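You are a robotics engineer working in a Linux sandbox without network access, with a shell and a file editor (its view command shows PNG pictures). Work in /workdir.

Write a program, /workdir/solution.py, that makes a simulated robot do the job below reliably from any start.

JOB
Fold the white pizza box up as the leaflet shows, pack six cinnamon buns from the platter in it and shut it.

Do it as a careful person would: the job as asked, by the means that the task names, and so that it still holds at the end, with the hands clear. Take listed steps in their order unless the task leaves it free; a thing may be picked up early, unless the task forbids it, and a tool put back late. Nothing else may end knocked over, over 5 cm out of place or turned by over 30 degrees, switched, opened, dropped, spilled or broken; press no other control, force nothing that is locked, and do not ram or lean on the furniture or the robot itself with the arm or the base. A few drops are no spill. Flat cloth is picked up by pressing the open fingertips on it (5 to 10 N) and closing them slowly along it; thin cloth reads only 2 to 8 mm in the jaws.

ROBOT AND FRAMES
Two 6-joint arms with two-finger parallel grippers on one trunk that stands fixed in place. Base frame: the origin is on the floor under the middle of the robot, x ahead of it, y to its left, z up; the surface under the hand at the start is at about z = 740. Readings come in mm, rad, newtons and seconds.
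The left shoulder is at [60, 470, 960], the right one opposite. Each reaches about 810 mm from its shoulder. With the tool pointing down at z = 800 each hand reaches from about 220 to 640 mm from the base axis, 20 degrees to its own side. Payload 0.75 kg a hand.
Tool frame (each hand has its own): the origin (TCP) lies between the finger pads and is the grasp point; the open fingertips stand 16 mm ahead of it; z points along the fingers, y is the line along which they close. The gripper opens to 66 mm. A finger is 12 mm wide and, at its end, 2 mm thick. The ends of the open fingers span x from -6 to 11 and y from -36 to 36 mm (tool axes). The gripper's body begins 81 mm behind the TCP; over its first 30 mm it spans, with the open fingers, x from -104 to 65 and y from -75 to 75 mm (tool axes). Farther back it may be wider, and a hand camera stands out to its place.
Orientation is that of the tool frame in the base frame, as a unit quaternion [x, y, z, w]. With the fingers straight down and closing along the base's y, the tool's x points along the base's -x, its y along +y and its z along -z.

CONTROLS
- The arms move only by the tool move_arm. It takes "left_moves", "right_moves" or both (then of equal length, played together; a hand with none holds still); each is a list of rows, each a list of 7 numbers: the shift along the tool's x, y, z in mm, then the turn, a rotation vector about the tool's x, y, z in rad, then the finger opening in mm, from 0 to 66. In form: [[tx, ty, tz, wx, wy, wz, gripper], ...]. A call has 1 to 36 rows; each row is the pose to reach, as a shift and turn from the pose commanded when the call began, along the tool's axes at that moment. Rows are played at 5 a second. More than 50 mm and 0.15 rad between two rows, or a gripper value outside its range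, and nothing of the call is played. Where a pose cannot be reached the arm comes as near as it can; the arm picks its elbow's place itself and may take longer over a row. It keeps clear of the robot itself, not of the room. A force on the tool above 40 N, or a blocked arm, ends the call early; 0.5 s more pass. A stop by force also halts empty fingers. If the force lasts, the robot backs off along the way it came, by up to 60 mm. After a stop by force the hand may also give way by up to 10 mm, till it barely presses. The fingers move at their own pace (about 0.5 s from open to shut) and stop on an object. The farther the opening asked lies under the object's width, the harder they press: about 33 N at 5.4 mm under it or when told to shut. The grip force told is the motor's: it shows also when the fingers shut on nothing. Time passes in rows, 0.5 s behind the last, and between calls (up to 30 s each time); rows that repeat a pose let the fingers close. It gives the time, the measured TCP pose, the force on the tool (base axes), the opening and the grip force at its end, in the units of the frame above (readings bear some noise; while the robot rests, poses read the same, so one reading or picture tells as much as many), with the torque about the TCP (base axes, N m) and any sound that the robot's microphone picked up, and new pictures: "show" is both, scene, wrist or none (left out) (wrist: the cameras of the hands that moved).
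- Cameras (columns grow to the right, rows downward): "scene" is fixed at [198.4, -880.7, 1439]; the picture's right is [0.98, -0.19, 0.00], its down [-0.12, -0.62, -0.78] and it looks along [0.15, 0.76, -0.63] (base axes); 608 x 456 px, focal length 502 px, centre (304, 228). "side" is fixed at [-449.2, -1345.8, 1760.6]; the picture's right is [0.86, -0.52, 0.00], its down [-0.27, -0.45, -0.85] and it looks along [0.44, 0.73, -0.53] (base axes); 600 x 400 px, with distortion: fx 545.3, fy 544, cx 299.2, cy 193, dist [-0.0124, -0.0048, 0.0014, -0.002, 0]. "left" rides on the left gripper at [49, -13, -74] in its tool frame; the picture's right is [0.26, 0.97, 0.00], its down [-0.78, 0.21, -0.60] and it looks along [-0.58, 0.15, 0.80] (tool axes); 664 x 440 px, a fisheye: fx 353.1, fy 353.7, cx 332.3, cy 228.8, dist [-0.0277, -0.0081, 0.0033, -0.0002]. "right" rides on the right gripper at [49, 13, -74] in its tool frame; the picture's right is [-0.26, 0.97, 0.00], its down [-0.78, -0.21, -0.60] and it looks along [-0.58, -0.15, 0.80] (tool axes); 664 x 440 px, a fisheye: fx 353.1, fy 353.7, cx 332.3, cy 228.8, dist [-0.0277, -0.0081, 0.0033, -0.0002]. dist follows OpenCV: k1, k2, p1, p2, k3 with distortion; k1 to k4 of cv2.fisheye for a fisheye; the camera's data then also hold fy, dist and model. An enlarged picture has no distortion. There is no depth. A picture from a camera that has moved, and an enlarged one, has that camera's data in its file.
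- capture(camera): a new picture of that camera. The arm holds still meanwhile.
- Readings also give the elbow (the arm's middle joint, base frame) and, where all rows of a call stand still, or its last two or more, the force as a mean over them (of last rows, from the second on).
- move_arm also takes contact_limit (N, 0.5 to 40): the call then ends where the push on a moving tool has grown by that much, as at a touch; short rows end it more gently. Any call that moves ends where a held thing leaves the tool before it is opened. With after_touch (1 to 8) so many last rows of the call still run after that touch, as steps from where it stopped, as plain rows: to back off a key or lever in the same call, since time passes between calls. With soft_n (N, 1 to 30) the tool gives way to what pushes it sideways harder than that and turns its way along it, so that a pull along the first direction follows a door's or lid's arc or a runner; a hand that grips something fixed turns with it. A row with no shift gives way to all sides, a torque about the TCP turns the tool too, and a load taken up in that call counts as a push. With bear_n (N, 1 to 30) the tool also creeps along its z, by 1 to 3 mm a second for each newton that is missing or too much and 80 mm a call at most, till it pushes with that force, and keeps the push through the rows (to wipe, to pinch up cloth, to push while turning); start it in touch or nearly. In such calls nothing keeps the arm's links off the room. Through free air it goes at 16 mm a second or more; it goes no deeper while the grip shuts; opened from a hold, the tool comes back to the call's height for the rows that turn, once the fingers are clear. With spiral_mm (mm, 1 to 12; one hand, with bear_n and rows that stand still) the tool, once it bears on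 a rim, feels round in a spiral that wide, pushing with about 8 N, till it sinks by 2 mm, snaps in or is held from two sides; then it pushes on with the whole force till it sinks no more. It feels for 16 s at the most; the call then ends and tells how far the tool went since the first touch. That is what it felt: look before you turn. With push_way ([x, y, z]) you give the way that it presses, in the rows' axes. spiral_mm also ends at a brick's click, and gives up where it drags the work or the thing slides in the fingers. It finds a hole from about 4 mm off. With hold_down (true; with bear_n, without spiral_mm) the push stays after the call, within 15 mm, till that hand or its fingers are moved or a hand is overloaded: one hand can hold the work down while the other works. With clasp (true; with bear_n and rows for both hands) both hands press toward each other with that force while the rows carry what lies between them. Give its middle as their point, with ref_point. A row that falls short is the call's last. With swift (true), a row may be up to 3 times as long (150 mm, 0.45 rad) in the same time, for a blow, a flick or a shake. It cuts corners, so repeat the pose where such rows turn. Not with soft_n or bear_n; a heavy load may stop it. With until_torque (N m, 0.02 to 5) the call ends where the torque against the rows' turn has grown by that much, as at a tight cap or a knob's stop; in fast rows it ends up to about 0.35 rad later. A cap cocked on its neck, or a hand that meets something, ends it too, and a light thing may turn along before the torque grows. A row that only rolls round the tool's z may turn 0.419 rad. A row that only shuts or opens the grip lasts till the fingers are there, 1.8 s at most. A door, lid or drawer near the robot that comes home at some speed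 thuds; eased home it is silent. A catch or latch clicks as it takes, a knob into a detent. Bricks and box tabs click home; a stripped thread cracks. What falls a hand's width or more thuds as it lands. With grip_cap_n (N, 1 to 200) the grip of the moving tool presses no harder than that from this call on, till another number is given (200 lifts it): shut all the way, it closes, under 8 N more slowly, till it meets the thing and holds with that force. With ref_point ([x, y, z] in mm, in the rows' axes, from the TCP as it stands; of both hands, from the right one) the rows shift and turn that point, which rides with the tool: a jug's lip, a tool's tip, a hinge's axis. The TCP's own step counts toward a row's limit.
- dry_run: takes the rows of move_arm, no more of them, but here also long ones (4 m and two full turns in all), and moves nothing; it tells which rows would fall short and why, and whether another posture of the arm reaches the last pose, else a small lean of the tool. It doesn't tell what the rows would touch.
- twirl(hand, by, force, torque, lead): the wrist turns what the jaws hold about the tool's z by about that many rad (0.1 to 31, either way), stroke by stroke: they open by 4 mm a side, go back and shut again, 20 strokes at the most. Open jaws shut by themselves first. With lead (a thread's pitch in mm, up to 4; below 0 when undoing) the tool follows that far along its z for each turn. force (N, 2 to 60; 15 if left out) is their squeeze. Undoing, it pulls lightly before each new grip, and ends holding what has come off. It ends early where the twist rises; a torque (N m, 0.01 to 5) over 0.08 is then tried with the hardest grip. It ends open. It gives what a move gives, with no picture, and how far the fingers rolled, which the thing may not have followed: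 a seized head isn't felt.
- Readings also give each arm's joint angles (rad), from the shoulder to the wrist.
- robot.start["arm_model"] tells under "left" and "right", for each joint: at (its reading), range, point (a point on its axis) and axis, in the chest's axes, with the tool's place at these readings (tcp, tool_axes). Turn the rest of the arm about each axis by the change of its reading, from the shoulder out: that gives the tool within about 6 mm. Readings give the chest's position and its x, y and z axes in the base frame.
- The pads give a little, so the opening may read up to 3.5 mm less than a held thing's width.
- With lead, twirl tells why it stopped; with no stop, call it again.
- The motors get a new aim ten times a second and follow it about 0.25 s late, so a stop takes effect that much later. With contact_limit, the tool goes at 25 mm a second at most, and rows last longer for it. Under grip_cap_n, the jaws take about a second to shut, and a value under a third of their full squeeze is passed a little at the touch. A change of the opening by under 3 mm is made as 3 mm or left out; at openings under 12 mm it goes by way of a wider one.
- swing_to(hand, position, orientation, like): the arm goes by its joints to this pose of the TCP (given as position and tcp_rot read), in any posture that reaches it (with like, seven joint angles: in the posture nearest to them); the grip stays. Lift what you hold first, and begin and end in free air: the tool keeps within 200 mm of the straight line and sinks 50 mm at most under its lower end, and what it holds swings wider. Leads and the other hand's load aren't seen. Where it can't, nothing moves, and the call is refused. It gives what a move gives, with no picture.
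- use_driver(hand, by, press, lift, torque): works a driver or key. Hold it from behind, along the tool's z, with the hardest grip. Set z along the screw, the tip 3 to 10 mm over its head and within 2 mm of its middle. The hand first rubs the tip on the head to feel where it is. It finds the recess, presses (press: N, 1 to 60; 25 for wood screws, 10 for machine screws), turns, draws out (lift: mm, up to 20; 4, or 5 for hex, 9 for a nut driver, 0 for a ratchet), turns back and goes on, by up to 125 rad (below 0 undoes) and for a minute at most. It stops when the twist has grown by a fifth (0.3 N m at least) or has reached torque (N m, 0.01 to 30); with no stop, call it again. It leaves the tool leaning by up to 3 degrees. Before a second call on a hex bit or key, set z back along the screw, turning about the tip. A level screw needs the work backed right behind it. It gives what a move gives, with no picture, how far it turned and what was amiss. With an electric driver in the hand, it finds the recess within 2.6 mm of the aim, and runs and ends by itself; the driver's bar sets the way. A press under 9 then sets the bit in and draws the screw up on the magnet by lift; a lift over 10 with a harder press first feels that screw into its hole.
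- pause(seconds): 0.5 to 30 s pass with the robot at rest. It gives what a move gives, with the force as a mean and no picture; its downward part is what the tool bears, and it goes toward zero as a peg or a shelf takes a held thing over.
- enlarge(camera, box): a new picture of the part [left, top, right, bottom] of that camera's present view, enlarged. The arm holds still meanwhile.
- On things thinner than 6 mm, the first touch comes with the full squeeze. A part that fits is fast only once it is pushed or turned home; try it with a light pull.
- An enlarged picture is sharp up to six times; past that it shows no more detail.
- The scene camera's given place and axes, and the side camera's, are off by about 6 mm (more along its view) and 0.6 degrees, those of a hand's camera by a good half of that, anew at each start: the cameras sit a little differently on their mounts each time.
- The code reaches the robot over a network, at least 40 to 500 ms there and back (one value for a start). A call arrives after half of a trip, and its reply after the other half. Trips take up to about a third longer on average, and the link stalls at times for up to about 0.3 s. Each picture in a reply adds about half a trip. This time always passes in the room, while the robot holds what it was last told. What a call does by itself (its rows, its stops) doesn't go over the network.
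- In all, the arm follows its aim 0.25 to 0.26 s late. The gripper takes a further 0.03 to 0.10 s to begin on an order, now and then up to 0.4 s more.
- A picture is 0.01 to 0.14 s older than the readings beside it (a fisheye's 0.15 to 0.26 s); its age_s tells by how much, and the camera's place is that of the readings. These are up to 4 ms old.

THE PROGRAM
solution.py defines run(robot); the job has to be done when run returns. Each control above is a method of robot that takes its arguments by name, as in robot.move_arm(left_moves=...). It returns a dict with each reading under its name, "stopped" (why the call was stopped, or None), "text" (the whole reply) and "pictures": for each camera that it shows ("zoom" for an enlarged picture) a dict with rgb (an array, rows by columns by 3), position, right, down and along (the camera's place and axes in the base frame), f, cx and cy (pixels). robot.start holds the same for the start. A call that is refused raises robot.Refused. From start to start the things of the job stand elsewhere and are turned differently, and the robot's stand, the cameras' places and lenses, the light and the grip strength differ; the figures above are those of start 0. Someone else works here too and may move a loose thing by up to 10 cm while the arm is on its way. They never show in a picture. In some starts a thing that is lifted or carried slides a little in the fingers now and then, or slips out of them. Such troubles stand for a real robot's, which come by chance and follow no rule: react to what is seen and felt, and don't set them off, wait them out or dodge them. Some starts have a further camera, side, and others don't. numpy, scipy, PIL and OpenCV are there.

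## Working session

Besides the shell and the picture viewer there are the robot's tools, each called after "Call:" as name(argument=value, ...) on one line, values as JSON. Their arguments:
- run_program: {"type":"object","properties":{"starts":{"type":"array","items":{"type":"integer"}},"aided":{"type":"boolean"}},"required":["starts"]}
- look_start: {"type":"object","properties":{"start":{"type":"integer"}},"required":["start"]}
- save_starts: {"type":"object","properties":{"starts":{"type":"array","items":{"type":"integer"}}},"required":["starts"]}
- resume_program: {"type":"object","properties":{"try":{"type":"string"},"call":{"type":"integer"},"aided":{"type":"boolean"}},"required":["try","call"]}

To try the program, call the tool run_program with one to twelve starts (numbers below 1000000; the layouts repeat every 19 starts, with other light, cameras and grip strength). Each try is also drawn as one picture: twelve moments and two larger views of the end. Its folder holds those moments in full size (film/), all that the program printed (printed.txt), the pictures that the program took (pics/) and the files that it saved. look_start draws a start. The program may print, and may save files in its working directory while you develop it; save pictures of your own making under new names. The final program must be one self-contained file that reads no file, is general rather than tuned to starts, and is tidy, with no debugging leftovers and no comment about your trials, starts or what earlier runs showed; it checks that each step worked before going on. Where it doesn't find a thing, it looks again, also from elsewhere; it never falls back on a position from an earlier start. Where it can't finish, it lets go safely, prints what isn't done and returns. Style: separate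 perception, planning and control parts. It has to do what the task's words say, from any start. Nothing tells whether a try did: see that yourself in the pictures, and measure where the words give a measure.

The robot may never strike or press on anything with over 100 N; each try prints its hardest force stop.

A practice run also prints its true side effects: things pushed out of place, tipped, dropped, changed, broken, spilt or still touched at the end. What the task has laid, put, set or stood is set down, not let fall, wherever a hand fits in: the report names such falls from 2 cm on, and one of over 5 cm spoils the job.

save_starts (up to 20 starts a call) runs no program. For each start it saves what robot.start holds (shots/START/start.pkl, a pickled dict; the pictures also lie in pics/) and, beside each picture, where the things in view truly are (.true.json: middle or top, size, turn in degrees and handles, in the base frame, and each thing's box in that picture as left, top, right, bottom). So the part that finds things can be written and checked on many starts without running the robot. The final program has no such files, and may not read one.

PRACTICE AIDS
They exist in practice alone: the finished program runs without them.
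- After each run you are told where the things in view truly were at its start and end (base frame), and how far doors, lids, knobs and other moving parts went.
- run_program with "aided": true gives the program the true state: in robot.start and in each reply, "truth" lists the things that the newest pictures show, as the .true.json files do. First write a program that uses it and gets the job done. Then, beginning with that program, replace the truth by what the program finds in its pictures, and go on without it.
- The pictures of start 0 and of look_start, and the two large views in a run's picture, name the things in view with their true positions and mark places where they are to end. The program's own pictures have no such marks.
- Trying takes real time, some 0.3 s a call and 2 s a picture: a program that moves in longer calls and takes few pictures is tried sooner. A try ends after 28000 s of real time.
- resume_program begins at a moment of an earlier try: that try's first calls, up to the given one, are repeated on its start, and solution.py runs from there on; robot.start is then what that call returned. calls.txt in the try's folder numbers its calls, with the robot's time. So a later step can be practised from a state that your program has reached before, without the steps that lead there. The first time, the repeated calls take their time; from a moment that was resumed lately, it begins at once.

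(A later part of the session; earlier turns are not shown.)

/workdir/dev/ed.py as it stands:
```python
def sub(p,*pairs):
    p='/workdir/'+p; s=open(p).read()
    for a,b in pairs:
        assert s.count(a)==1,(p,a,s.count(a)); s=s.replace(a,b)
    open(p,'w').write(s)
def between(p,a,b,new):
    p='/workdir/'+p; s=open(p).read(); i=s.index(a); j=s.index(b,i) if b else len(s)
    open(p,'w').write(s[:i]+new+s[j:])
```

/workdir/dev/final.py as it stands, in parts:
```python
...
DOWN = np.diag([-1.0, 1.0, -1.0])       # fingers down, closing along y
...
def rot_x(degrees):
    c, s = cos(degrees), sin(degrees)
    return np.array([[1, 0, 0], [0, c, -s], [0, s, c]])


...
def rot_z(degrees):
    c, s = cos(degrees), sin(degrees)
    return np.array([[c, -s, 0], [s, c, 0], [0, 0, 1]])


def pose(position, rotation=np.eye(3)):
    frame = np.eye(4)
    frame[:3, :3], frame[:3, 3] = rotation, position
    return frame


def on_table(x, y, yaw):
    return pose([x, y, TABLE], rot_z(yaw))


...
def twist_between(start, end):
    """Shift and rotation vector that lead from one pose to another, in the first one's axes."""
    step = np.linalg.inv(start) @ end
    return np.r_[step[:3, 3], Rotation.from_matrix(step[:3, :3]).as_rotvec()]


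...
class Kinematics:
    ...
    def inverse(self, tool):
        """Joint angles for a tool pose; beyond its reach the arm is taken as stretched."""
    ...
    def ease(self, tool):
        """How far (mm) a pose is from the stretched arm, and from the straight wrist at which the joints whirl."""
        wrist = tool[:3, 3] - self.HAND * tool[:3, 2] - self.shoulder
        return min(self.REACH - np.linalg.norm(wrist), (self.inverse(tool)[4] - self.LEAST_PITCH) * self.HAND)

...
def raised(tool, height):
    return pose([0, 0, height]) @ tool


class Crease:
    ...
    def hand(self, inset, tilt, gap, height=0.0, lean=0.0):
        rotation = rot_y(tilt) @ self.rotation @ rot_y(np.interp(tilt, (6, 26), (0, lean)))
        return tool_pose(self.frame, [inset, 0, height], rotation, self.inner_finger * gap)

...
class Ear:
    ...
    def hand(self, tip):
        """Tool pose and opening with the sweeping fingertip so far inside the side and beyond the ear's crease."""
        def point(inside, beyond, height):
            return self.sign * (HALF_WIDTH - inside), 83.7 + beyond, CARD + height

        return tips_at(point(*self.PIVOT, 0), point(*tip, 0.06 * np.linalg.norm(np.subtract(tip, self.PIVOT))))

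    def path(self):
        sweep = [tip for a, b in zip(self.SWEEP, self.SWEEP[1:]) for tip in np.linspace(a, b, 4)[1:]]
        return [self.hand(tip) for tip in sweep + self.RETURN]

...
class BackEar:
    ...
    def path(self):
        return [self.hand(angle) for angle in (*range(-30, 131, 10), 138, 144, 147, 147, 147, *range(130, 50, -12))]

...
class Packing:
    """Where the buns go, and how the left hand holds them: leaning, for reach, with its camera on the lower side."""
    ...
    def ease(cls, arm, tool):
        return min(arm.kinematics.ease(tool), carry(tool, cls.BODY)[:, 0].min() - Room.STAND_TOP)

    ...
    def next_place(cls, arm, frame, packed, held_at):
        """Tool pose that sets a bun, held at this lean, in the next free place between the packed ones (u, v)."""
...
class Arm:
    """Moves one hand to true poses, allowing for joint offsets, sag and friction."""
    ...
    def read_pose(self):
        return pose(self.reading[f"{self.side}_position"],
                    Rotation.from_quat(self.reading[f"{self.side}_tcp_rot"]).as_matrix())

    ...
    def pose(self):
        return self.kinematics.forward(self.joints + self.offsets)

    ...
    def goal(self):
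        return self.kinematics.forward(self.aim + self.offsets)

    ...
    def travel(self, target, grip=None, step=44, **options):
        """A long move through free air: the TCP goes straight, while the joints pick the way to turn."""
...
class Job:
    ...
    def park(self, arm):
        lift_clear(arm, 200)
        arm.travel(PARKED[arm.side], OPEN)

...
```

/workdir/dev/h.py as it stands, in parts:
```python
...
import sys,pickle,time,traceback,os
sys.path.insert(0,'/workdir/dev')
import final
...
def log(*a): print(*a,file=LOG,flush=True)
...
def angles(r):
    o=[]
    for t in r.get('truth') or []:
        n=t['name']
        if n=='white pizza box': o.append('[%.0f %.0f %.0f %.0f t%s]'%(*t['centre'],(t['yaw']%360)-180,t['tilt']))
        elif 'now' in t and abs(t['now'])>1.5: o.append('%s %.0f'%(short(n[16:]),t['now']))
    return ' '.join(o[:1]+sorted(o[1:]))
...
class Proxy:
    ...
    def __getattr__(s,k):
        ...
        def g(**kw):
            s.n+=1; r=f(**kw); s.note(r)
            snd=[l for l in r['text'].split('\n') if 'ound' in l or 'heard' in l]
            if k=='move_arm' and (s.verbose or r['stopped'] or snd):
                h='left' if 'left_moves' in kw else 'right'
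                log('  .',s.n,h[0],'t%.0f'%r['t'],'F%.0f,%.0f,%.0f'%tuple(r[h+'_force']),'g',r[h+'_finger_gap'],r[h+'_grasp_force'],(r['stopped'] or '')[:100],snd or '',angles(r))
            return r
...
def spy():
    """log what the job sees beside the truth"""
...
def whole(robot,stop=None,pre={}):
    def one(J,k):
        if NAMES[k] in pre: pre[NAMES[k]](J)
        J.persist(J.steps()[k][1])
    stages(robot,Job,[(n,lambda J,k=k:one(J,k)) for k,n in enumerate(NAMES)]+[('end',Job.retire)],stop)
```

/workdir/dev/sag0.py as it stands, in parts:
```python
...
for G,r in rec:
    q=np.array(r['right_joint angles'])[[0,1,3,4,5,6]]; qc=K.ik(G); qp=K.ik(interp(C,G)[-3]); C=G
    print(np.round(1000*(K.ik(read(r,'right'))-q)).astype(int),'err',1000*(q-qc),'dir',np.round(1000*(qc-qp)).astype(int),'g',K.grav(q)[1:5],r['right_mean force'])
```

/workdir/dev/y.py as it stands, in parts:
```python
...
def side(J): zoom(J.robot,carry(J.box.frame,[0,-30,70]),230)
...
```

```bash
cd /workdir && for s in 1 5 7 9 18; do echo "--- $s"; dev/G 80_$s lock 60 170; done
```

```text
--- 1
slide left side [ 330. -162.] 4
look 423 r t783 [331 -161 4] d-1,-1,0 iw 62/80
look 426 r t786 [331 -161 4] d-1,-1,0 iw 62/80
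look 431 l t796 [332 -159 4] d-2,0,0 iw 64/80
  stand_up None l t824 e-0,1,-0 F-2,7,14 g 29.3 7.6 [332 -159 4] fw 91 iw 78 lfe 94 ls 77 rfe 95 rs 77 wt 6
  square_sides None l t824 e-0,1,-0 F-2,7,14 g 29.3 7.6 [332 -159 4] fw 91 iw 78 lfe 94 ls 77 rfe 95 rs 77 wt 6
  roll True l t878 e2,-1,-0 F3,-5,13 g 9.5 23.7 [333 -161 3] iw 122 ls 88 rs 88 wt 55
  . 487 l t882 F1,-7,0 g 13.2 2.9 stopped in row 4 (left hand): the held thing left the tool; the commanded pose is now the measured o  [333 -160 3] iw 121 ls 88 rs 88 wt
  . 489 l t884 F-1,8,0 g 13.2 2.5 stopped in row 1 (left hand): the held thing left the tool; the commanded pose is now the measured o  [333 -160 3] iw 121 ls 88 rs 88 wt
  . 519 l t924 F-4,18,3 g 15.2 0.0  ['heard: click, click'] [331 -158 742 2] lbe -11 
  seat True l t925 e-4,4,-8 F-3,13,2 g 15.2 0.1 [331 -158 742 2] lbe -11 
look 530 r t940 [334 -175 3] d-1,-2,0 fw 88/90  
CKPT lock call 531 t944 real 329 [334 -175 742 3] 
--- 5
slide left side [ 330. -162.] 4
look 463 r t762 [317 -161 5] d9,1,-1 iw 49/84
look 466 r t765 [317 -161 5] d10,1,-1 iw 49/84
look 471 l t774 [318 -159 5] d9,1,-1 z1.1 a0.0,-0.1 fw 19/22 wt 36/1 iw 52/84
  stand_up None l t796 e1,-1,1 F-0,8,16 g 30.7 7.8 [318 -159 5] iw 84 lfe 92 rbe -7 rs 77
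  square_sides None l t796 e1,-1,1 F-0,8,16 g 30.7 7.8 [318 -159 5] iw 84 lfe 92 rbe -7 rs 77
  . 507 l t828 F1,-1,1 g 27.3 3.4 stopped in row 4 (left hand): the held thing left the tool; the commanded pose is now the measured o  [319 -159 5] iw 116 ls 85 rs 85 wt
  . 518 l t839 F5,-15,-3 g 35.1 0.1 stopped in row 1 (left hand): the force on the tool passed its limit at 40 N (the readings are from   [320 -160 5] fw 86 iw 119 ls 86 
look 527 r t851 [320 -172 5] d9,-1,0 fw 24/51 wt 38/1 iw 76/84
slide left side [ 330. -162.] 4
look 536 r t866 [321 -165 5] d8,1,-1 iw 73/84
look 539 r t868 [321 -165 5] d9,0,-0 iw 73/84
   LOST 544
look 547 l t882 [322 -163 5] d13,-8,-1 fw 38/50 iw 70/84
  stand_up None l t910 e-0,-0,-1 F-3,14,22 g 31.2 9.5 [322 -163 5] fw 102 iw 71 lfe 137 ls 70 rfe 139 rs 69 wt 5
  square_sides None l t910 e-0,-0,-1 F-3,14,22 g 31.2 9.5 [322 -163 5] fw 102 iw 71 lfe 137 ls 70 rfe 139 rs 69 wt 5
  . 611 l t967 F-1,4,2 g 22.4 4.0 stopped in row 2 (left hand): the force on the tool passed its limit at 40 N (the readings are from   [348 -157 14] fw 113 iw 89 lfe 156
   LOST 620
   LOST 623
look 623 r t989 [349 -162 14] d10,1,0 fw 59/66 wt 46/1 iw 44/82 rs 86/38 rfe 84/95 lfe 84/93
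slide left side [ 330. -162.] 4
look 632 r t1015 [320 -162 5] d10,0,-0 fw 57/65 wt 45/1 iw 45/81
look 635 r t1019 [320 -162 5] d11,2,-1 fw 58/65 wt 43/1 iw 47/81
look 640 l t1028 [320 -160 5] d11,-3,-1 fw 59/65 wt 41/1 iw 46/81 rs 86/46
  stand_up None l t1047 e-0,-2,1 F2,1,21 g 31.2 9.6 [320 -160 5] fw 97 iw 72 lfe 122 ls 73 rfe 124 rs 55
  square_sides None l t1047 e-0,-2,1 F2,1,21 g 31.2 9.6 [320 -160 5] fw 97 iw 72 lfe 122 ls 73 rfe 124 rs 55
  . 678 l t1083 F-1,1,3 g 27.8 6.5 stopped in row 5 (left hand): the held thing left the tool; the commanded pose is now the measured o  [317 -161 3] fw 97 iw 78 lfe 124 
  . 685 l t1090 F-3,5,2 g 31.2 0.0 stopped in row 2 (left hand): the force on the tool passed its limit at 49 N (the readings are from   [317 -162 3] fw 100 iw 75 lfe 135
look 694 r t1102 [317 -165 3] d18,17,1 fw 55/68 wt 38/2 ls 84/73 lfe 84/93
slide left side [ 330. -162.] 4
look 703 r t1118 [321 -178 4] d17,0,0 z-1.0 a-0.0,-0.0 fw 60/67 wt 38/1 /81 lfe 84/93
slide left side [ 330. -162.] 4
look 712 r t1131 [320 -165 4] d16,2,0 wt 37/1 rs 29/58 /81 lfe 84/93
look 715 r t1134 [320 -165 4] d18,2,0 fw 61/67 wt 38/1 /81 lfe 84/93
look 720 l t1142 [321 -163 4] d13,1,-1 fw 63/67 wt 37/1 rs 32/58 lfe 84/93
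  stand_up None l t1160 e-1,-2,2 F0,3,22 g 31.7 9.5 [322 -163 4] fw 93 iw 72 lfe 108 ls 80 rfe 116 rs 60
   rezero r -5,-4,-5
  square_sides None l t1160 e-1,-2,2 F0,3,22 g 31.7 9.5 [322 -163 4] fw 93 iw 72 lfe 108 ls 80 rfe 116 rs 60
  . 761 l t1201 F-4,5,3 g 28.6 1.6 stopped in row 2 (left hand): the force on the tool passed its limit at 48 N (the readings are from   [315 -165 2] fw 98 iw 80 lfe 132 
look 770 r t1212 [315 -169 2] d17,4,-0 fw 100/68 wt 37/1 ls 83/75 lfe 84/93
CKPT lock call 771 t1217 real 822 [315 -169 742 2] fw 68 iw 81 lbe -5 lfe 93 ls 75
--- 7
slide left side [ 330. -162.] 4
look 446 r t730 [333 -164 5] d-3,-1,-0 iw 63/82
look 449 r t732 [333 -164 5] d-2,-0,-0 iw 64/82
look 454 l t741 [334 -163 5] d-2,-0,-1 iw 67/82
  stand_up None l t766 e-2,-0,-0 F-1,8,23 g 30.4 9.2 [334 -163 5] fw 91 iw 82 lfe 96 ls 77 rfe 95 rs 77
  square_sides None l t766 e-2,-0,-0 F-1,8,23 g 30.4 9.2 [334 -163 5] fw 91 iw 82 lfe 96 ls 77 rfe 95 rs 77
  . 491 l t798 F4,-4,-0 g 28.6 3.5 stopped in row 4 (left hand): the held thing left the tool; the commanded pose is now the measured o  [334 -165 6] fw 88 iw 121 ls 86 r
  . 499 l t806 F3,-10,2 g 28.5 3.0 stopped in row 2 (left hand): the held thing left the tool; the commanded pose is now the measured o  [334 -165 6] iw 127 ls 85 rs 85 w
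  roll True l t822 e-3,2,-4 F8,-20,1 g 8.8 24.5 [332 -161 7] iw 121 ls 88 rs 88 wt 58
  . 517 l t827 F-0,2,0 g 13.4 2.1 stopped in row 2 (left hand): the held thing left the tool; the commanded pose is now the measured o  [332 -161 7] iw 121 ls 88 rs 88 wt
  seat False l t886 e-2,3,-6 F-1,2,0 g 15.2 1.1 [332 -158 742 7] iw 120 lbe -6 ls 88 rs 88 wt 55
look 575 r t899 [331 -161 6] d-1,-0,-0 wt 35/30 iw 76/80
  stand_up None l t932 e-6,-0,-5 F-4,15,26 g 30.2 8.7 [334 -160 6] fw 91 iw 82 lfe 93 ls 82 rfe 93 rs 82 wt 29
  square_sides None l t932 e-6,-0,-5 F-4,15,26 g 30.2 8.7 [334 -160 6] fw 91 iw 82 lfe 93 ls 82 rfe 93 rs 82 wt 29
  . 625 l t974 F1,-3,1 g 26.2 3.4 stopped in row 1 (left hand): the held thing left the tool; the commanded pose is now the measured o  [334 -166 6] iw 105 ls 85 rs 85 wt
  . 627 l t976 F3,-4,-0 g 25.8 1.1 stopped in row 2 (left hand): the held thing left the tool; the commanded pose is now the measured o  [334 -166 6] iw 107 ls 86 rs 86 w
  . 630 l t980 F1,-6,1 g 21.6 1.8 stopped in row 1 (left hand): the held thing left the tool; the commanded pose is now the measured o  [334 -165 6] iw 111 ls 86 rs 86 wt
  . 633 l t984 F-2,3,1 g 17.8 0.5 stopped in row 1 (left hand): the held thing left the tool; the commanded pose is now the measured o  [334 -165 6] iw 119 ls 87 rs 87 wt
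  roll True l t988 e-1,-2,1 F-1,3,6 g 9.0 22.1 [334 -164 6] iw 121 ls 88 rs 88 wt 58
  . 658 r t1017 F-0,-1,4 g 0.0 24.0 stopped in row 3 (right hand): the force on the tool passed its limit at 40 N (the readings are from  [330 -159 742 4] iw 114 ls 88 rs
  . 666 r t1027 F6,5,3 g 0.0 24.0 stopped in row 3 (right hand): the force on the tool passed its limit at 40 N (the readings are from  [330 -158 742 4] iw 103 wt 78
  . 669 r t1031 F2,2,22 g 0.0 23.4  ['heard: click, click'] [330 -158 742 4] 
  . 674 r t1037 F-6,-7,2 g 0.0 23.7 stopped in row 3 (right hand): the force on the tool passed its limit at 41 N (the readings are from  [331 -158 742 5] 
  seat True l t1040 e-6,4,-6 F-1,4,0 g 14.9 0.1 [331 -159 742 5] 
look 686 r t1053 [335 -177 5] d-1,-2,0 z1.2 a-0.0,0.0 fw 88/90  
CKPT lock call 687 t1056 real 720 [335 -177 742 5] 
--- 9
slide left side [ 324. -168.] 4
look 447 r t770 [321 -169 4] d1,-0,0 iw 62/83
look 450 r t773 [321 -169 4] d1,-0,0 iw 62/83
look 455 l t783 [322 -168 4] d3,2,0 iw 64/83
  stand_up None l t806 e1,-1,1 F-2,7,22 g 30.8 8.7 [323 -167 4] fw 92 iw 79 lfe 98 ls 76 rfe 98 rs 76
  square_sides None l t806 e1,-1,1 F-2,7,22 g 30.8 8.7 [323 -167 4] fw 92 iw 79 lfe 98 ls 76 rfe 98 rs 76
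  . 494 l t843 F4,-6,0 g 29.6 1.5 stopped in row 6 (left hand): the held thing left the tool; the commanded pose is now the measured o  [323 -167 4] iw 121 ls 85 rs 85 wt
  roll True l t866 e-2,2,-4 F2,3,-1 g 8.7 23.0 [322 -165 5] iw 122 ls 88 rs 88 wt 58
  . 517 l t873 F3,-11,0 g 12.9 0.7 stopped in row 4 (left hand): the held thing left the tool; the commanded pose is now the measured o  [323 -165 5] iw 122 ls 88 rs 88 w
  seat False l t930 e-4,5,-6 F-0,2,2 g 15.0 0.9 [323 -160 742 6] iw 120 lbe -6 ls 88 rs 88 wt 55
look 572 r t944 [321 -166 6] d1,0,0 
slide left side [ 324. -168.] 4
  stand_up None l t999 e-4,1,-5 F-2,13,18 g 30.8 9.7 [323 -166 4] fw 91 iw 85 lfe 93 ls 82 rfe 93 rs 82 wt 28
  square_sides None l t999 e-4,1,-5 F-2,13,18 g 30.8 9.7 [323 -166 4] fw 91 iw 85 lfe 93 ls 82 rfe 93 rs 82 wt 28
  . 630 l t1035 F1,3,2 g 22.6 12.6 stopped in row 6 (left hand): the held thing left the tool; the commanded pose is now the measured o  [324 -168 5] iw 110 lfe 91 ls 86 
  . 637 l t1044 F-0,0,1 g 30.8 2.6 stopped in row 2 (left hand): the held thing left the tool; the commanded pose is now the measured o  [326 -169 4] fw 91 lfe 92 ls 84 r
  . 640 l t1048 F-0,2,3 g 29.1 4.4 stopped in row 2 (left hand): the held thing left the tool; the commanded pose is now the measured o  [326 -169 4] iw 102 lfe 92 ls 85 
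  . 641 r t1048 F-3,-1,1 g 10.3 0.1 stopped in row 1 (left hand): the held thing left the tool; the commanded pose is now the measured o  [326 -169 4] iw 102 lfe 92 ls 85
  . 646 l t1055 F1,-3,-0 g 25.5 1.5 stopped in row 2 (left hand): the held thing left the tool; the commanded pose is now the measured o  [319 -171 742 6] iw 108 ls 86 rs
  . 650 l t1059 F-3,10,-0 g 22.2 0.9 stopped in row 1 (left hand): the held thing left the tool; the commanded pose is now the measured o  [320 -169 6] iw 114 ls 87 rs 87
  roll True l t1066 e2,-0,-0 F-3,12,5 g 8.9 22.8 [324 -169 742 5] iw 122 ls 88 rs 88 wt 57
  . 680 l t1096 F-2,12,3 g 15.2 0.0  ['heard: click, click'] [317 -166 742 6] lbe -6 
  seat True l t1097 e-7,-1,-4 F-2,11,2 g 15.2 0.0 [317 -166 742 6] lbe -6 
look 691 r t1111 [317 -166 6] d1,-1,0 fw 89/90
CKPT lock call 692 t1114 real 691 [317 -166 742 6] lbe -6 
--- 18
slide left side [ 330. -162.] 4
look 390 r t765 [331 -157 6] d-3,-3,-1 iw 64/84
look 393 r t768 [331 -157 6] d-3,-3,-1 iw 63/84
look 398 l t779 [331 -157 6] d-3,-4,-1 iw 65/84
  stand_up None l t813 e2,0,0 F-1,8,16 g 30.2 6.2 [331 -157 6] fw 92 iw 76 lfe 98 ls 76 rfe 98 rs 76 wt 3
  square_sides None l t813 e2,0,0 F-1,8,16 g 30.2 6.2 [331 -157 6] fw 92 iw 76 lfe 98 ls 76 rfe 98 rs 76 wt 3
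  . 442 l t856 F1,-4,1 g 29.0 4.1 stopped in row 2 (left hand): the held thing left the tool; the commanded pose is now the measured o  [331 -158 6] iw 124 ls 85 rs 85 wt
  . 453 l t871 F1,-4,1 g 19.6 16.4 stopped in row 2 (left hand): the force on the tool passed its limit at 40 N (the readings are from   [332 -158 6] iw 128 ls 87 rs 87 w
look 462 r t885 [329 -164 6] d-2,-2,-1 wt 31/9 iw 69/85
look 465 r t891 [329 -164 6] d-2,-2,-1 wt 29/9 iw 68/85
look 470 l t901 [331 -162 6] d-3,-7,-1 z-1.1 a-0.0,0.1 wt 20/9 iw 73/85
  stand_up None l t932 e-1,1,-2 F-4,16,21 g 30.6 9.0 [332 -163 6] fw 94 iw 73 lfe 111 ls 78 rfe 117 rs 78 wt 14
  square_sides None l t932 e-1,1,-2 F-4,16,21 g 30.6 9.0 [332 -163 6] fw 94 iw 73 lfe 111 ls 78 rfe 117 rs 78 wt 14
  . 514 l t977 F6,-12,1 g 31.2 2.3 stopped in row 3 (left hand): the force on the tool passed its limit at 40 N (the readings are from   [330 -168 4] iw 106 ls 82 rs 84 w
look 523 r t992 [328 -179 5] d-3,-2,-1 wt 33/10 iw 65/85
slide left side [ 330. -162.] 4
look 532 r t1011 [328 -158 5] d-2,-2,-1 wt 31/10 iw 66/85
look 535 r t1014 [328 -158 5] d-2,-2,-1 wt 30/10 iw 67/85
look 540 l t1025 [330 -156 5] d-3,-7,-1 z-1.2 a-0.0,0.1 wt 20/10 iw 72/85
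  stand_up None l t1051 e1,2,-2 F1,10,16 g 29.9 8.5 [330 -156 5] fw 93 iw 78 lfe 104 ls 79 rfe 106 rs 79 wt 12
  square_sides None l t1051 e1,2,-2 F1,10,16 g 29.9 8.5 [330 -156 5] fw 93 iw 78 lfe 104 ls 79 rfe 106 rs 79 wt 12
  roll True l t1114 e2,-0,-1 F-1,9,6 g 9.2 23.4 [331 -160 6] fw 91 iw 122 ls 88 rs 88 wt 56
  seat False l t1188 e-3,7,-6 F-4,12,1 g 15.0 0.3 [331 -151 742 7] iw 119 lbe -7 ls 88 rs 88 wt 56
look 653 r t1204 [332 -157 6] d-3,-2,-0 wt 36/32
  stand_up None l t1243 e-1,3,-8 F0,4,14 g 30.0 4.8 [332 -156 6] fw 88 rbe -8 rs 84 wt 36
  square_sides None l t1243 e-1,3,-8 F0,4,14 g 30.0 4.8 [332 -156 6] fw 88 rbe -8 rs 84 wt 36
  . 715 l t1309 F2,-10,1 g 8.7 33.0 stopped in row 1 (left hand): the held thing left the tool; the commanded pose is now the measured o  [334 -156 7] iw 122 ls 88 rs 88 
  roll True l t1314 e-0,2,-8 F5,7,-0 g 8.7 32.8 [334 -156 7] iw 121 ls 88 rs 88 wt 59
  . 723 l t1320 F4,-13,1 g 13.3 1.4 stopped in row 1 (left hand): the held thing left the tool; the commanded pose is now the measured o  [334 -156 8] iw 120 ls 88 rs 88 
  seat False l t1393 e1,3,-8 F4,-14,-3 g 15.3 0.3 [340 -150 742 11] iw 119 lbe -6 ls 88 rs 88 wt 55
look 780 r t1408 [335 -153 9] d-3,-3,-1 wt 36/32
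    J.persist(J.steps()[k][1])
final.Failed: the front wall would not lock
   zoom [335 -153 742 9] iw 81 lbe -6 ls 84 rbe -8 rs 84 wt 32
```

```bash
cd /workdir && cp solution.py dev/sol_harness.py && cat > solution.py <<'E'
import sys; sys.path.insert(0,'/workdir/dev')
from h import *
def run(robot):
    J=Job(Proxy(robot)); L=J.left
    J.park(J.right)
    frame=on_table(318,-97,5)
    L.travel(pose([320,0,900],rot_x(-24)@rot_z(-90)@DOWN),50)
    def dry(poses,g):
        r=robot.dry_run(left_moves=[[*map(float,twist_between(L.command,p)),g] for p in poses]); return r['text'].replace('\n',' | ')[:330]
    for held in (24,30,36):
        T=Packing.next_place(L,frame,np.array([(-56,-36),(4,-41),(53,30),(59,-40.)]),held)
        log(held,T[:3,3],np.degrees(L.kinematics.inverse(T)),'ease',Packing.ease(L,T))
        for g in (44,):
            log('  ',g,dry([raised(T,h) for h in (70,30,0,30,60,90,110)],g))
    for yaw in (-30,-15,0,15,30):
      for lean in (20,30):
        o=[]
        for h in (0,50,100):
            for x in range(300,200,-8):
                t=dry([raised(Packing.hand([x,-80,743],yaw,lean),h)],54)
                if 'every row is in reach' not in t: break
            T=raised(Packing.hand([x,-80,743],yaw,lean),h)
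            o.append('%d(e%.0f k%.0f)'%(x,Packing.ease(L,T),L.kinematics.ease(T)))
        log(yaw,lean,*o,t[:200] if lean==30 and yaw in(0,-30) else '')
E
```

```text
(no output)
```

Call:
run_program(starts=[7], aided=true)

```text
start 7: the program ran to its end; ended at 25 s after 331 calls; force stops 0; side effects: none; picture: runs/081_start7/film.png
truly, at the start (base frame, mm): white pizza box middle [452.0, -199.0, 741.0], turned -175.0 degrees; cinnamon bun middle [405.0, 58.0, 762.0], turned -69.0 degrees; white pizza box inside top [452.0, -201.0, 743.0], turned -175.0 degrees; cinnamon bun middle [320.0, 142.0, 762.0], turned 90.0 degrees; cinnamon bun middle [490.0, 142.0, 762.0], turned -2.0 degrees; cinnamon bun middle [320.0, 58.0, 762.0], turned 157.0 degrees; cinnamon bun middle [435.0, -109.0, 755.0], turned -32.0 degrees; cinnamon bun middle [405.0, 142.0, 762.0], turned -136.0 degrees; white pizza box right front ear middle [315.0, -98.0, 741.0], turned to 0.0 degrees (shut 90.0, open 0.0); white pizza box right side middle [324.0, -210.0, 741.0], turned to 0.0 degrees (shut 90.0, open 0.0); platter middle [405.0, 100.0, 745.0], turned -90.0 degrees; white pizza box front wall middle [442.0, -86.0, 741.0], turned to 0.0 degrees (shut 90.0, open 0.0); white pizza box wall top middle [440.0, -56.0, 741.0], turned to 0.0 degrees (shut 90.0, open 0.0); white pizza box inner wall middle [437.0, -27.0, 741.0], turned to -0.0 degrees (shut 90.0, open 0.0); white pizza box right back ear middle [334.0, -322.0, 741.0], turned to 0.0 degrees (shut 90.0, open 0.0); white pizza box back wall middle [462.0, -312.0, 741.0], turned to -0.0 degrees (shut 90.0, open 0.0)
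truly, at the end (base frame, mm): white pizza box middle [452.0, -199.0, 741.0], turned -175.0 degrees; cinnamon bun middle [405.0, 58.0, 762.0], turned -69.0 degrees; white pizza box inside top [452.0, -201.0, 743.0], turned -175.0 degrees; cinnamon bun middle [320.0, 142.0, 762.0], turned 90.0 degrees; cinnamon bun middle [490.0, 142.0, 762.0], turned -2.0 degrees; cinnamon bun middle [320.0, 58.0, 762.0], turned 157.0 degrees; cinnamon bun middle [435.0, -109.0, 755.0], turned -32.0 degrees; cinnamon bun middle [405.0, 142.0, 762.0], turned -136.0 degrees; white pizza box right front ear middle [315.0, -98.0, 741.0], turned to 0.0 degrees (shut 90.0, open 0.0); white pizza box inner wall middle [437.0, -27.0, 741.0], turned to -0.0 degrees (shut 90.0, open 0.0); platter middle [405.0, 100.0, 745.0], turned -90.0 degrees; white pizza box wall top middle [440.0, -56.0, 741.0], turned to 0.0 degrees (shut 90.0, open 0.0); white pizza box front wall middle [442.0, -86.0, 741.0], turned to 0.0 degrees (shut 90.0, open 0.0); white pizza box right side middle [324.0, -210.0, 741.0], turned to 0.0 degrees (shut 90.0, open 0.0); white pizza box left front ear middle [570.0, -76.0, 741.0], turned to 0.0 degrees (shut 90.0, open 0.0); white pizza box right lid wing middle [354.0, -433.0, 741.0], turned to 0.0 degrees (shut 90.0, open 0.0)
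truly, parts that move: white pizza box right front ear turns from 90 (shut) to 0 (open) degrees: 0 at the start, 0 to 0 on the way, 0 at the end; white pizza box right side turns from 90 (shut) to 0 (open) degrees: 0 at the start, 0 to 0 on the way, 0 at the end; white pizza box front wall turns from 90 (shut) to 0 (open) degrees: 0 at the start, 0 to 0 on the way, 0 at the end; white pizza box wall top turns from 90 (shut) to 0 (open) degrees: 0 at the start, 0 to 0 on the way, 0 at the end; white pizza box inner wall turns from 90 (shut) to 0 (open) degrees: -0 at the start, -0 to -0 on the way, -0 at the end; white pizza box right back ear turns from 90 (shut) to 0 (open) degrees: 0 at the start, 0 to 0 on the way, 0 at the end; white pizza box back wall turns from 90 (shut) to 0 (open) degrees: -0 at the start, -0 to -0 on the way, -0 at the end; white pizza box right lid wing turns from 90 (shut) to 0 (open) degrees: 0 at the start, 0 to 0 on the way, 0 at the end
```

```bash
cd /workdir && cat runs/081*/log.txt | cut -c1-400
```

```text
24 [260.2 -79.9 769.8] [-62.1  55.4  60.4 -28.1  58.4  64.9] ease 27.439326284507104
   44 every row is in reach
30 [260.2 -79.9 770.6] [-62.1  55.3  60.4 -28.1  58.5  64.8] ease 27.439326284507104
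   44 every row is in reach
36 [260.2 -79.9 772.5] [-62.1  55.1  60.4 -28.   58.7  64.7] ease 27.439326284507104
   44 every row is in reach
-30 20 220(e-23 k62) 212(e-31 k63) 204(e-39 k60) 
-30 30 212(e-22 k84) 204(e-30 k88) 204(e-30 k83) every row is in reach
-15 20 236(e-16 k69) 212(e-40 k75) 204(e-48 k71) 
-15 30 236(e-12 k55) 212(e-36 k64) 204(e-44 k82) 
0 20 244(e-13 k75) 212(e-45 k83) 204(e-53 k79) 
0 30 244(e-13 k26) 220(e-37 k38) 204(e-53 k56) every row is in reach
15 20 252(e-15 k70) 220(e-47 k84) 204(e-63 k81) 
15 30 260(e-10 k12) 228(e-42 k26) 204(e-66 k47) 
30 20 260(e-10 k72) 220(e-50 k82) 204(e-66 k78) 
30 30 268(e-9 k17) 228(e-49 k34) 204(e-73 k57) 
```

```bash
cd /workdir && python3 - <<'E'
import sys; sys.path.insert(0,'dev')
from ed import *
sub('dev/h.py',("            if k=='move_arm' and (s.verbose or r['stopped'] or snd):","""            oor=[str(x)+':'+str(r[x])[:160] for x in r if 'reach' in x]
            if oor: log('  OOR',s.n,*oor)
            if k=='move_arm' and (s.verbose or r['stopped'] or snd):"""))
E
grep '^cal' runs/080_start7/log.txt | cut -c1-300
cat > solution.py <<'E'
import sys; sys.path.insert(0,'/workdir/dev')
from h import *
spy()
def run(robot):
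    call=Arm.call
    T=open('trace.txt','w')
    def c(s,rows,**k):
        want=s.command
        r=call(s,rows,**k)
        print(Proxy.me.n,s.side[0],len(rows),'t%.1f'%s.reading['t'],'pose',s.pose[:3,3],'goal',s.goal[:3,3],'cmd',want[:3,3],'read',s.read_pose[:3,3],np.degrees(s.reading[s.side+'_joint angles']),'F',s.reading[s.side+'_force'],s.gap,r,angles(s.reading)[:22],file=T,flush=True)
        if r: print('   ',s.reading['text'][:600].replace('\n',' | '),file=T,flush=True)
        return r
    Arm.call=c
    whole(robot,'pack')
E
```

```text
cal [450.9 -200.1 4.6]  [0.5 0.9 0.6 1.4 1.4 1.  0.7 1.5 1.7 0.9 0.8 1.8 1.4] [-0.7 -0.4  0.7  1.6 -1.  -1.9] [-0.1 -0.  -0.2 -0.4  1.2 -3.1]
```

Call:
resume_program(try="080_start7", call=988, aided=true)

```text
start 7: the program ran to its end; ended at 1840 s after 196 calls; force stops 7, the hardest at 47 N; side effects: none; picture: runs/082_start7/film.png
truly, at the start (base frame, mm): white pizza box middle [452.0, -199.0, 741.0], turned -175.0 degrees; cinnamon bun middle [405.0, 58.0, 762.0], turned -69.0 degrees; white pizza box inside top [452.0, -201.0, 743.0], turned -175.0 degrees; cinnamon bun middle [320.0, 142.0, 762.0], turned 90.0 degrees; cinnamon bun middle [490.0, 142.0, 762.0], turned -2.0 degrees; cinnamon bun middle [320.0, 58.0, 762.0], turned 157.0 degrees; cinnamon bun middle [435.0, -109.0, 755.0], turned -32.0 degrees; cinnamon bun middle [405.0, 142.0, 762.0], turned -136.0 degrees; white pizza box right front ear middle [315.0, -98.0, 741.0], turned to 0.0 degrees (shut 90.0, open 0.0); white pizza box right side middle [324.0, -210.0, 741.0], turned to 0.0 degrees (shut 90.0, open 0.0); platter middle [405.0, 100.0, 745.0], turned -90.0 degrees; white pizza box front wall middle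 [442.0, -86.0, 741.0], turned to 0.0 degrees (shut 90.0, open 0.0); white pizza box wall top middle [440.0, -56.0, 741.0], turned to 0.0 degrees (shut 90.0, open 0.0); white pizza box inner wall middle [437.0, -27.0, 741.0], turned to -0.0 degrees (shut 90.0, open 0.0); white pizza box right back ear middle [334.0, -322.0, 741.0], turned to 0.0 degrees (shut 90.0, open 0.0); white pizza box back wall middle [462.0, -312.0, 741.0], turned to -0.0 degrees (shut 90.0, open 0.0)
truly, at the end (base frame, mm): white pizza box middle [304.0, -186.0, 741.0], turned -164.0 degrees; cinnamon bun middle [292.0, -147.0, 755.0], turned -20.0 degrees; white pizza box inside top [304.0, -187.0, 743.0], turned -164.0 degrees; cinnamon bun middle [376.0, -206.0, 755.0], turned 149.0 degrees; cinnamon bun middle [260.0, -236.0, 755.0], turned -167.0 degrees; cinnamon bun middle [313.0, -218.0, 755.0], turned -146.0 degrees; cinnamon bun middle [350.0, -141.0, 755.0], turned -51.0 degrees; cinnamon bun middle [245.0, -182.0, 755.0], turned -72.0 degrees; white pizza box wall top middle [280.0, -105.0, 795.0], turned to 79.1 degrees (shut 90.0, open 0.0); white pizza box front wall middle [279.0, -102.0, 768.0], turned to 89.6 degrees (shut 90.0, open 0.0); white pizza box inner wall middle [281.0, -109.0, 770.0], turned to 99.9 degrees (shut 90.0, open 0.0); white pizza box left front ear middle [350.0, -85.0, 768.0], turned to 89.6 degrees (shut 90.0, open 0.0); white pizza box right front ear middle [211.0, -126.0, 769.0], turned to 89.6 degrees (shut 90.0, open 0.0); white pizza box lid flap middle [386.0, -466.0, 851.0], turned to 41.4 degrees (shut 90.0, open 0.0); white pizza box left side middle [402.0, -157.0, 768.0], turned to 89.1 degrees (shut 90.0, open 0.0); white pizza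 box right side middle [206.0, -214.0, 768.0], turned to 88.8 degrees (shut 90.0, open 0.0)
truly, parts that move: white pizza box right front ear turns from 90 (shut) to 0 (open) degrees: 0 at the start, -12.5 to 100.2 on the way, 89.6 at the end; white pizza box right side turns from 90 (shut) to 0 (open) degrees: 0 at the start, 0 to 140.5 on the way, 88.8 at the end; white pizza box front wall turns from 90 (shut) to 0 (open) degrees: 0 at the start, -0.1 to 92.7 on the way, 89.6 at the end; white pizza box wall top turns from 90 (shut) to 0 (open) degrees: 0 at the start, -0.6 to 81.2 on the way, 79.1 at the end; white pizza box inner wall turns from 90 (shut) to 0 (open) degrees: -0 at the start, -0 to 150.8 on the way, 99.9 at the end; white pizza box right back ear turns from 90 (shut) to 0 (open) degrees: 0 at the start, -12.5 to 85.9 on the way, 85.6 at the end; white pizza box back wall turns from 90 (shut) to 0 (open) degrees: -0 at the start, -0.3 to 26.2 on the way, 25.4 at the end; white pizza box left side turns from 90 (shut) to 0 (open) degrees: 0 at the start, 0 to 142.8 on the way, 89.1 at the end
```

```bash
cd /workdir && dev/G 82_7 pack 40 220
```

```text
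  buns 995 t1586 5/6 7,5
packed
  grip l t1602 e0,-1,-2 F-0,0,-7 g 43.0 3.1 [319 -95 5] lf 41 
  moved None l t1611 e2,-1,1 F-0,-0,0 g 54.1 0.1 [319 -95 5] bw 26 lbe 86 rbe 86 
packed 60,-40
  grip l t1633 e1,-1,3 F3,-0,-5 g 41.3 4.9 [319 -95 5] lf 41 
  moved None l t1642 e1,-4,3 F-9,18,3 g 54.2 0.2 [319 -96 5] bw 26 lbe 86 rbe 86 
   rezero l 5,0,7
packed -56,-38 60,-40
  grip l t1666 e-0,0,-0 F1,0,-7 g 41.8 4.3 [319 -96 5] 
  moved None l t1674 e-1,1,-3 F0,2,0 g 53.8 0.0 [319 -96 5] bw 26 lbe 86 rbe 86 
  buns 1064 t1679 5/6 8,3
packed -56,-39 2,-38 61,-41
  grip l t1697 e-1,0,-0 F2,-2,-5 g 42.2 3.2 [319 -96 5] lbe 86 
  moved None l t1705 e-2,2,-2 F-5,8,1 g 54.2 0.0 [319 -96 5] bw 26 lbe 85 
  buns 1088 t1709 5/6 7,5
packed -56,-39 1,-37 54,27 61,-41
  grip l t1726 e1,-1,1 F-0,0,-6 g 42.6 4.5 [319 -96 5] lf 41 
  . 1107 l t1735 F0,-0,2 g 42.2 2.8 stopped in row 4 (left hand): the force on the tool passed its limit at 40 N (the readings are from   [304 -185 16] iw 100 rbe 86 wt 79
  grip l t1735 e0,0,0 F0,-0,2 g 42.2 2.8 [304 -185 16] iw 100 rbe 86 wt 79
  moved None l t1744 e1,-1,0 F0,0,0 g 53.8 0.1 [304 -186 16] lf 41 llw 89 rlw 94
   LOST 1117
   LOST 1120
   rezero l -2,2,-10
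  buns 1124 t1759 5/6 9,-2 5,-11 6,-16 3,-16 7,-16
   rezero l 1,-1,13
  buns 1127 t1763 4/6 -0,-10 -1,-15 -3,-14 -2,-8
   rezero l 1,-2,-9
packed 55,29 61,-42 -0,-45 -60,-47
  grip l t1784 e1,-1,1 F-1,-2,-7 g 42.4 3.8 [304 -186 16] lf 41 llw 89 rlw 94 wt 79
  moved None l t1794 e-2,-4,5 F-6,15,2 g 54.4 0.0 [304 -186 16] bw 25 iw 100 rbe 86 wt 79
packed -55,20 55,28 0,-39 -57,-42 62,-43
  grip l t1821 e1,-0,1 F-0,-0,-5 g 42.2 3.4 [304 -186 16] iw 100 lf 41 rlw 94 wt 79
  moved None l t1830 e-2,0,2 F-3,6,1 g 54.2 0.1 [304 -186 16] iw 100 rbe 86 wt 79
  buns 1183 t1839 6/6 1,-8
packed -55,20 56,28 1,39 -0,-41 -58,-42 61,-42
CKPT pack call 1184 t1840 real 302 [304 -186 16] iw 100 lf 41 wt 79
```

```bash
cd /workdir && awk '/^1102 /{p=1} /^1111 /{p=0} p' runs/082_start7/trace.txt | cut -c1-420; echo; awk '/^1116 /{p=1} /^1126 /{p=0} p' runs/082_start7/trace.txt | cut -c1-260
```

```text
1102 l 12 t1728.8 pose [260.3 -81.1 824.5] goal [260.6 -79.1 822. ] cmd [264.7 -85.  836. ] read [262.  -81.1 826.3] [ 61.4  50.8   0.   58.5  28.5  65.  -64.6] F [-8.4, 15.1, 2.2] 42.6 None [298 -174 741 15 t0] f
1103 l 2 t1730.2 pose [261.7 -84.2 818.3] goal [260.6 -79.1 800.5] cmd [260.6 -82.7 808.2] read [263.5 -84.2 820. ] [ 61.4  51.1   0.   59.3  29.2  62.7 -65.3] F [-1.9, 5.9, 15.9] 42.7 None [298 -175 741 15 t0] f
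1104 l 2 t1731.2 pose [261.8 -84.2 818.2] goal [260.6 -79.1 800.5] cmd [261.3 -80.2 802.6] read [263.6 -84.2 819.9] [ 61.4  51.1   0.   59.4  29.2  62.6 -65.4] F [-6.3, 13.7, 19.4] 42.6 None [298 -175 741 15 t0] f
1105 l 2 t1732.2 pose [261.8 -84.2 818.1] goal [260.6 -79.1 800.5] cmd [261.2 -79.6 801.9] read [263.6 -84.2 819.8] [ 61.4  51.1   0.   59.4  29.2  62.6 -65.4] F [-2.9, 6.3, 20.4] 42.4 None [298 -175 741 15 t0] f
1106 l 2 t1733.1 pose [261.8 -84.2 818.1] goal [260.6 -79.1 800.5] cmd [261.6 -80.  802. ] read [263.6 -84.2 819.8] [ 61.4  51.1   0.   59.4  29.2  62.6 -65.5] F [-2.5, 6.2, 20.7] 42.4 None [298 -175 741 15 t0] f
1107 l 4 t1734.6 pose [265.2 -93.5 817.8] goal [265.2 -93.5 817.8] cmd [261.  -80.6 773.4] read [267.2 -93.5 819.5] [ 61.4  51.6   0.   58.9  30.6  60.1 -67.2] F [0.3, -0.3, 2.3] 42.2 stopped in row 4 (left hand): the force on the tool passed its limit at 40 N (the readings are from after the stop); the commanded pose is now the measured one [304 -185 741 16 t0] f
    t: 1734.6 | left_position: [267.2, -93.5, 819.5] | left_tcp_rot: [0.817, 0.519, -0.235, 0.09] | left_force: [0.3, -0.3, 2.3] | left_torque: [-0.06, -0.25, 0.08] | left_finger_gap: 42.2 | left_grasp_force: 2.8 | left_joint angles: [1.072, 0.901, 0.0, 1.028, 0.534, 1.049, -1.173] | left_elbow: [190.0, 231.0, 1100.1] | right_position: [315.5, -540.2, 1041.8] | right_tcp_rot: [0.026, 1.0, 0.001, 0.01] | right_force: 
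1108 l 2 t1735.6 pose [265.6 -91.8 818.1] goal [265.2 -93.5 822. ] cmd [ 272.4 -100.7  848.6] read [267.6 -91.8 819.7] [ 61.4  51.5   0.   58.9  29.8  60.4 -66.9] F [0.8, -1.2, -4.3] 42.7 None [304 -186 741 16 t0] f
1109 l 13 t1738.8 pose [489.  144.6 815.6] goal [489.9 141.4 822. ] cmd [497.4 144.  835.6] read [491.2 147.2 814.3] [36.6 34.3  0.  91.5  0.9 31.4 -2. ] F [9.5, -6.3, -6.2] 42.7 None [304 -186 741 16 t0] l
1110 l 2 t1739.8 pose [489.5 140.3 802.9] goal [489.9 141.4 803.6] cmd [497.3 137.1 812.2] read [491.8 143.  801.6] [36.9 36.   0.  91.4  1.4 29.4 -1.2] F [-6.5, 5.6, 2.8] 42.7 None [304 -186 741 16 t0] f

1116 l 9 t1748.6 pose [282.2 -48.8 962.4] goal [285.1 -46.5 963.8] cmd [283.4 -47.9 974.5] read [282.4 -46.8 962.1] [ 66.   51.4   0.   26.8   1.9 102.5  34.3] F [3.1, -6.2, 3.2] 65.8 None [304 -186 741 16 t0] f
1118 l 2 t1751.4 pose [282.2 -48.8 960.9] goal [282.2 -48.8 962.4] cmd [280.5 -50.  972.8] read [282.4 -46.8 960.6] [ 66.1  51.4   0.   27.1   1.9 102.4  34.3] F [3.9, -8.2, 2.5] 65.8 None [304 -186 741 16 t0] f
1119 l 5 t1753.0 pose [297.  -34.1 989.4] goal [294.5 -35.  983.8] cmd [ 297.4  -32.2 1011.6] read [297.1 -32.1 989.1] [ 64.3  48.5   0.   27.1   1.3 104.3   2.9] F [8.0, -16.7, 2.1] 65.8 None [304 -186 741 16 t0] f
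1121 l 2 t1756.5 pose [297.2 -33.8 990. ] goal [297.  -34.1 989.4] cmd [ 299.8  -31.  1017.1] read [297.3 -31.8 989.7] [ 64.2  48.4   0.   27.1   1.3 104.3   2.9] F [6.9, -14.5, 1.6] 65.8 None [304 -186 741 16 t0] f
1122 l 4 t1757.9 pose [270.7 -55.2 934.2] goal [272.4 -56.9 943.8] cmd [270.2 -56.9 949. ] read [271.  -53.3 934. ] [67.4 52.3  0.  30.6  1.9 99.3 -9.2] F [3.4, -7.2, 3.1] 65.8 None [304 -186 741 16 t0] f
1123 l 2 t1758.8 pose [274.  -59.1 955.5] goal [272.3 -57.  943.8] cmd [272.3 -58.9 972.8] read [274.3 -57.1 955.1] [67.4 51.1  0.  28.8  1.5 99.3 -8.7] F [9.3, -21.6, 2.9] 65.8 None [304 -186 741 16 t0] f
1125 l 2 t1760.8 pose [273.7 -58.2 957. ] goal [272.4 -56.9 943.8] cmd [272.3 -58.9 972.8] read [274.  -56.2 956.6] [67.4 50.9  0.  28.9  1.5 99.5 -8.6] F [-1.2, 3.7, -4.8] 65.8 None [304 -186 741 16 t0] f
```

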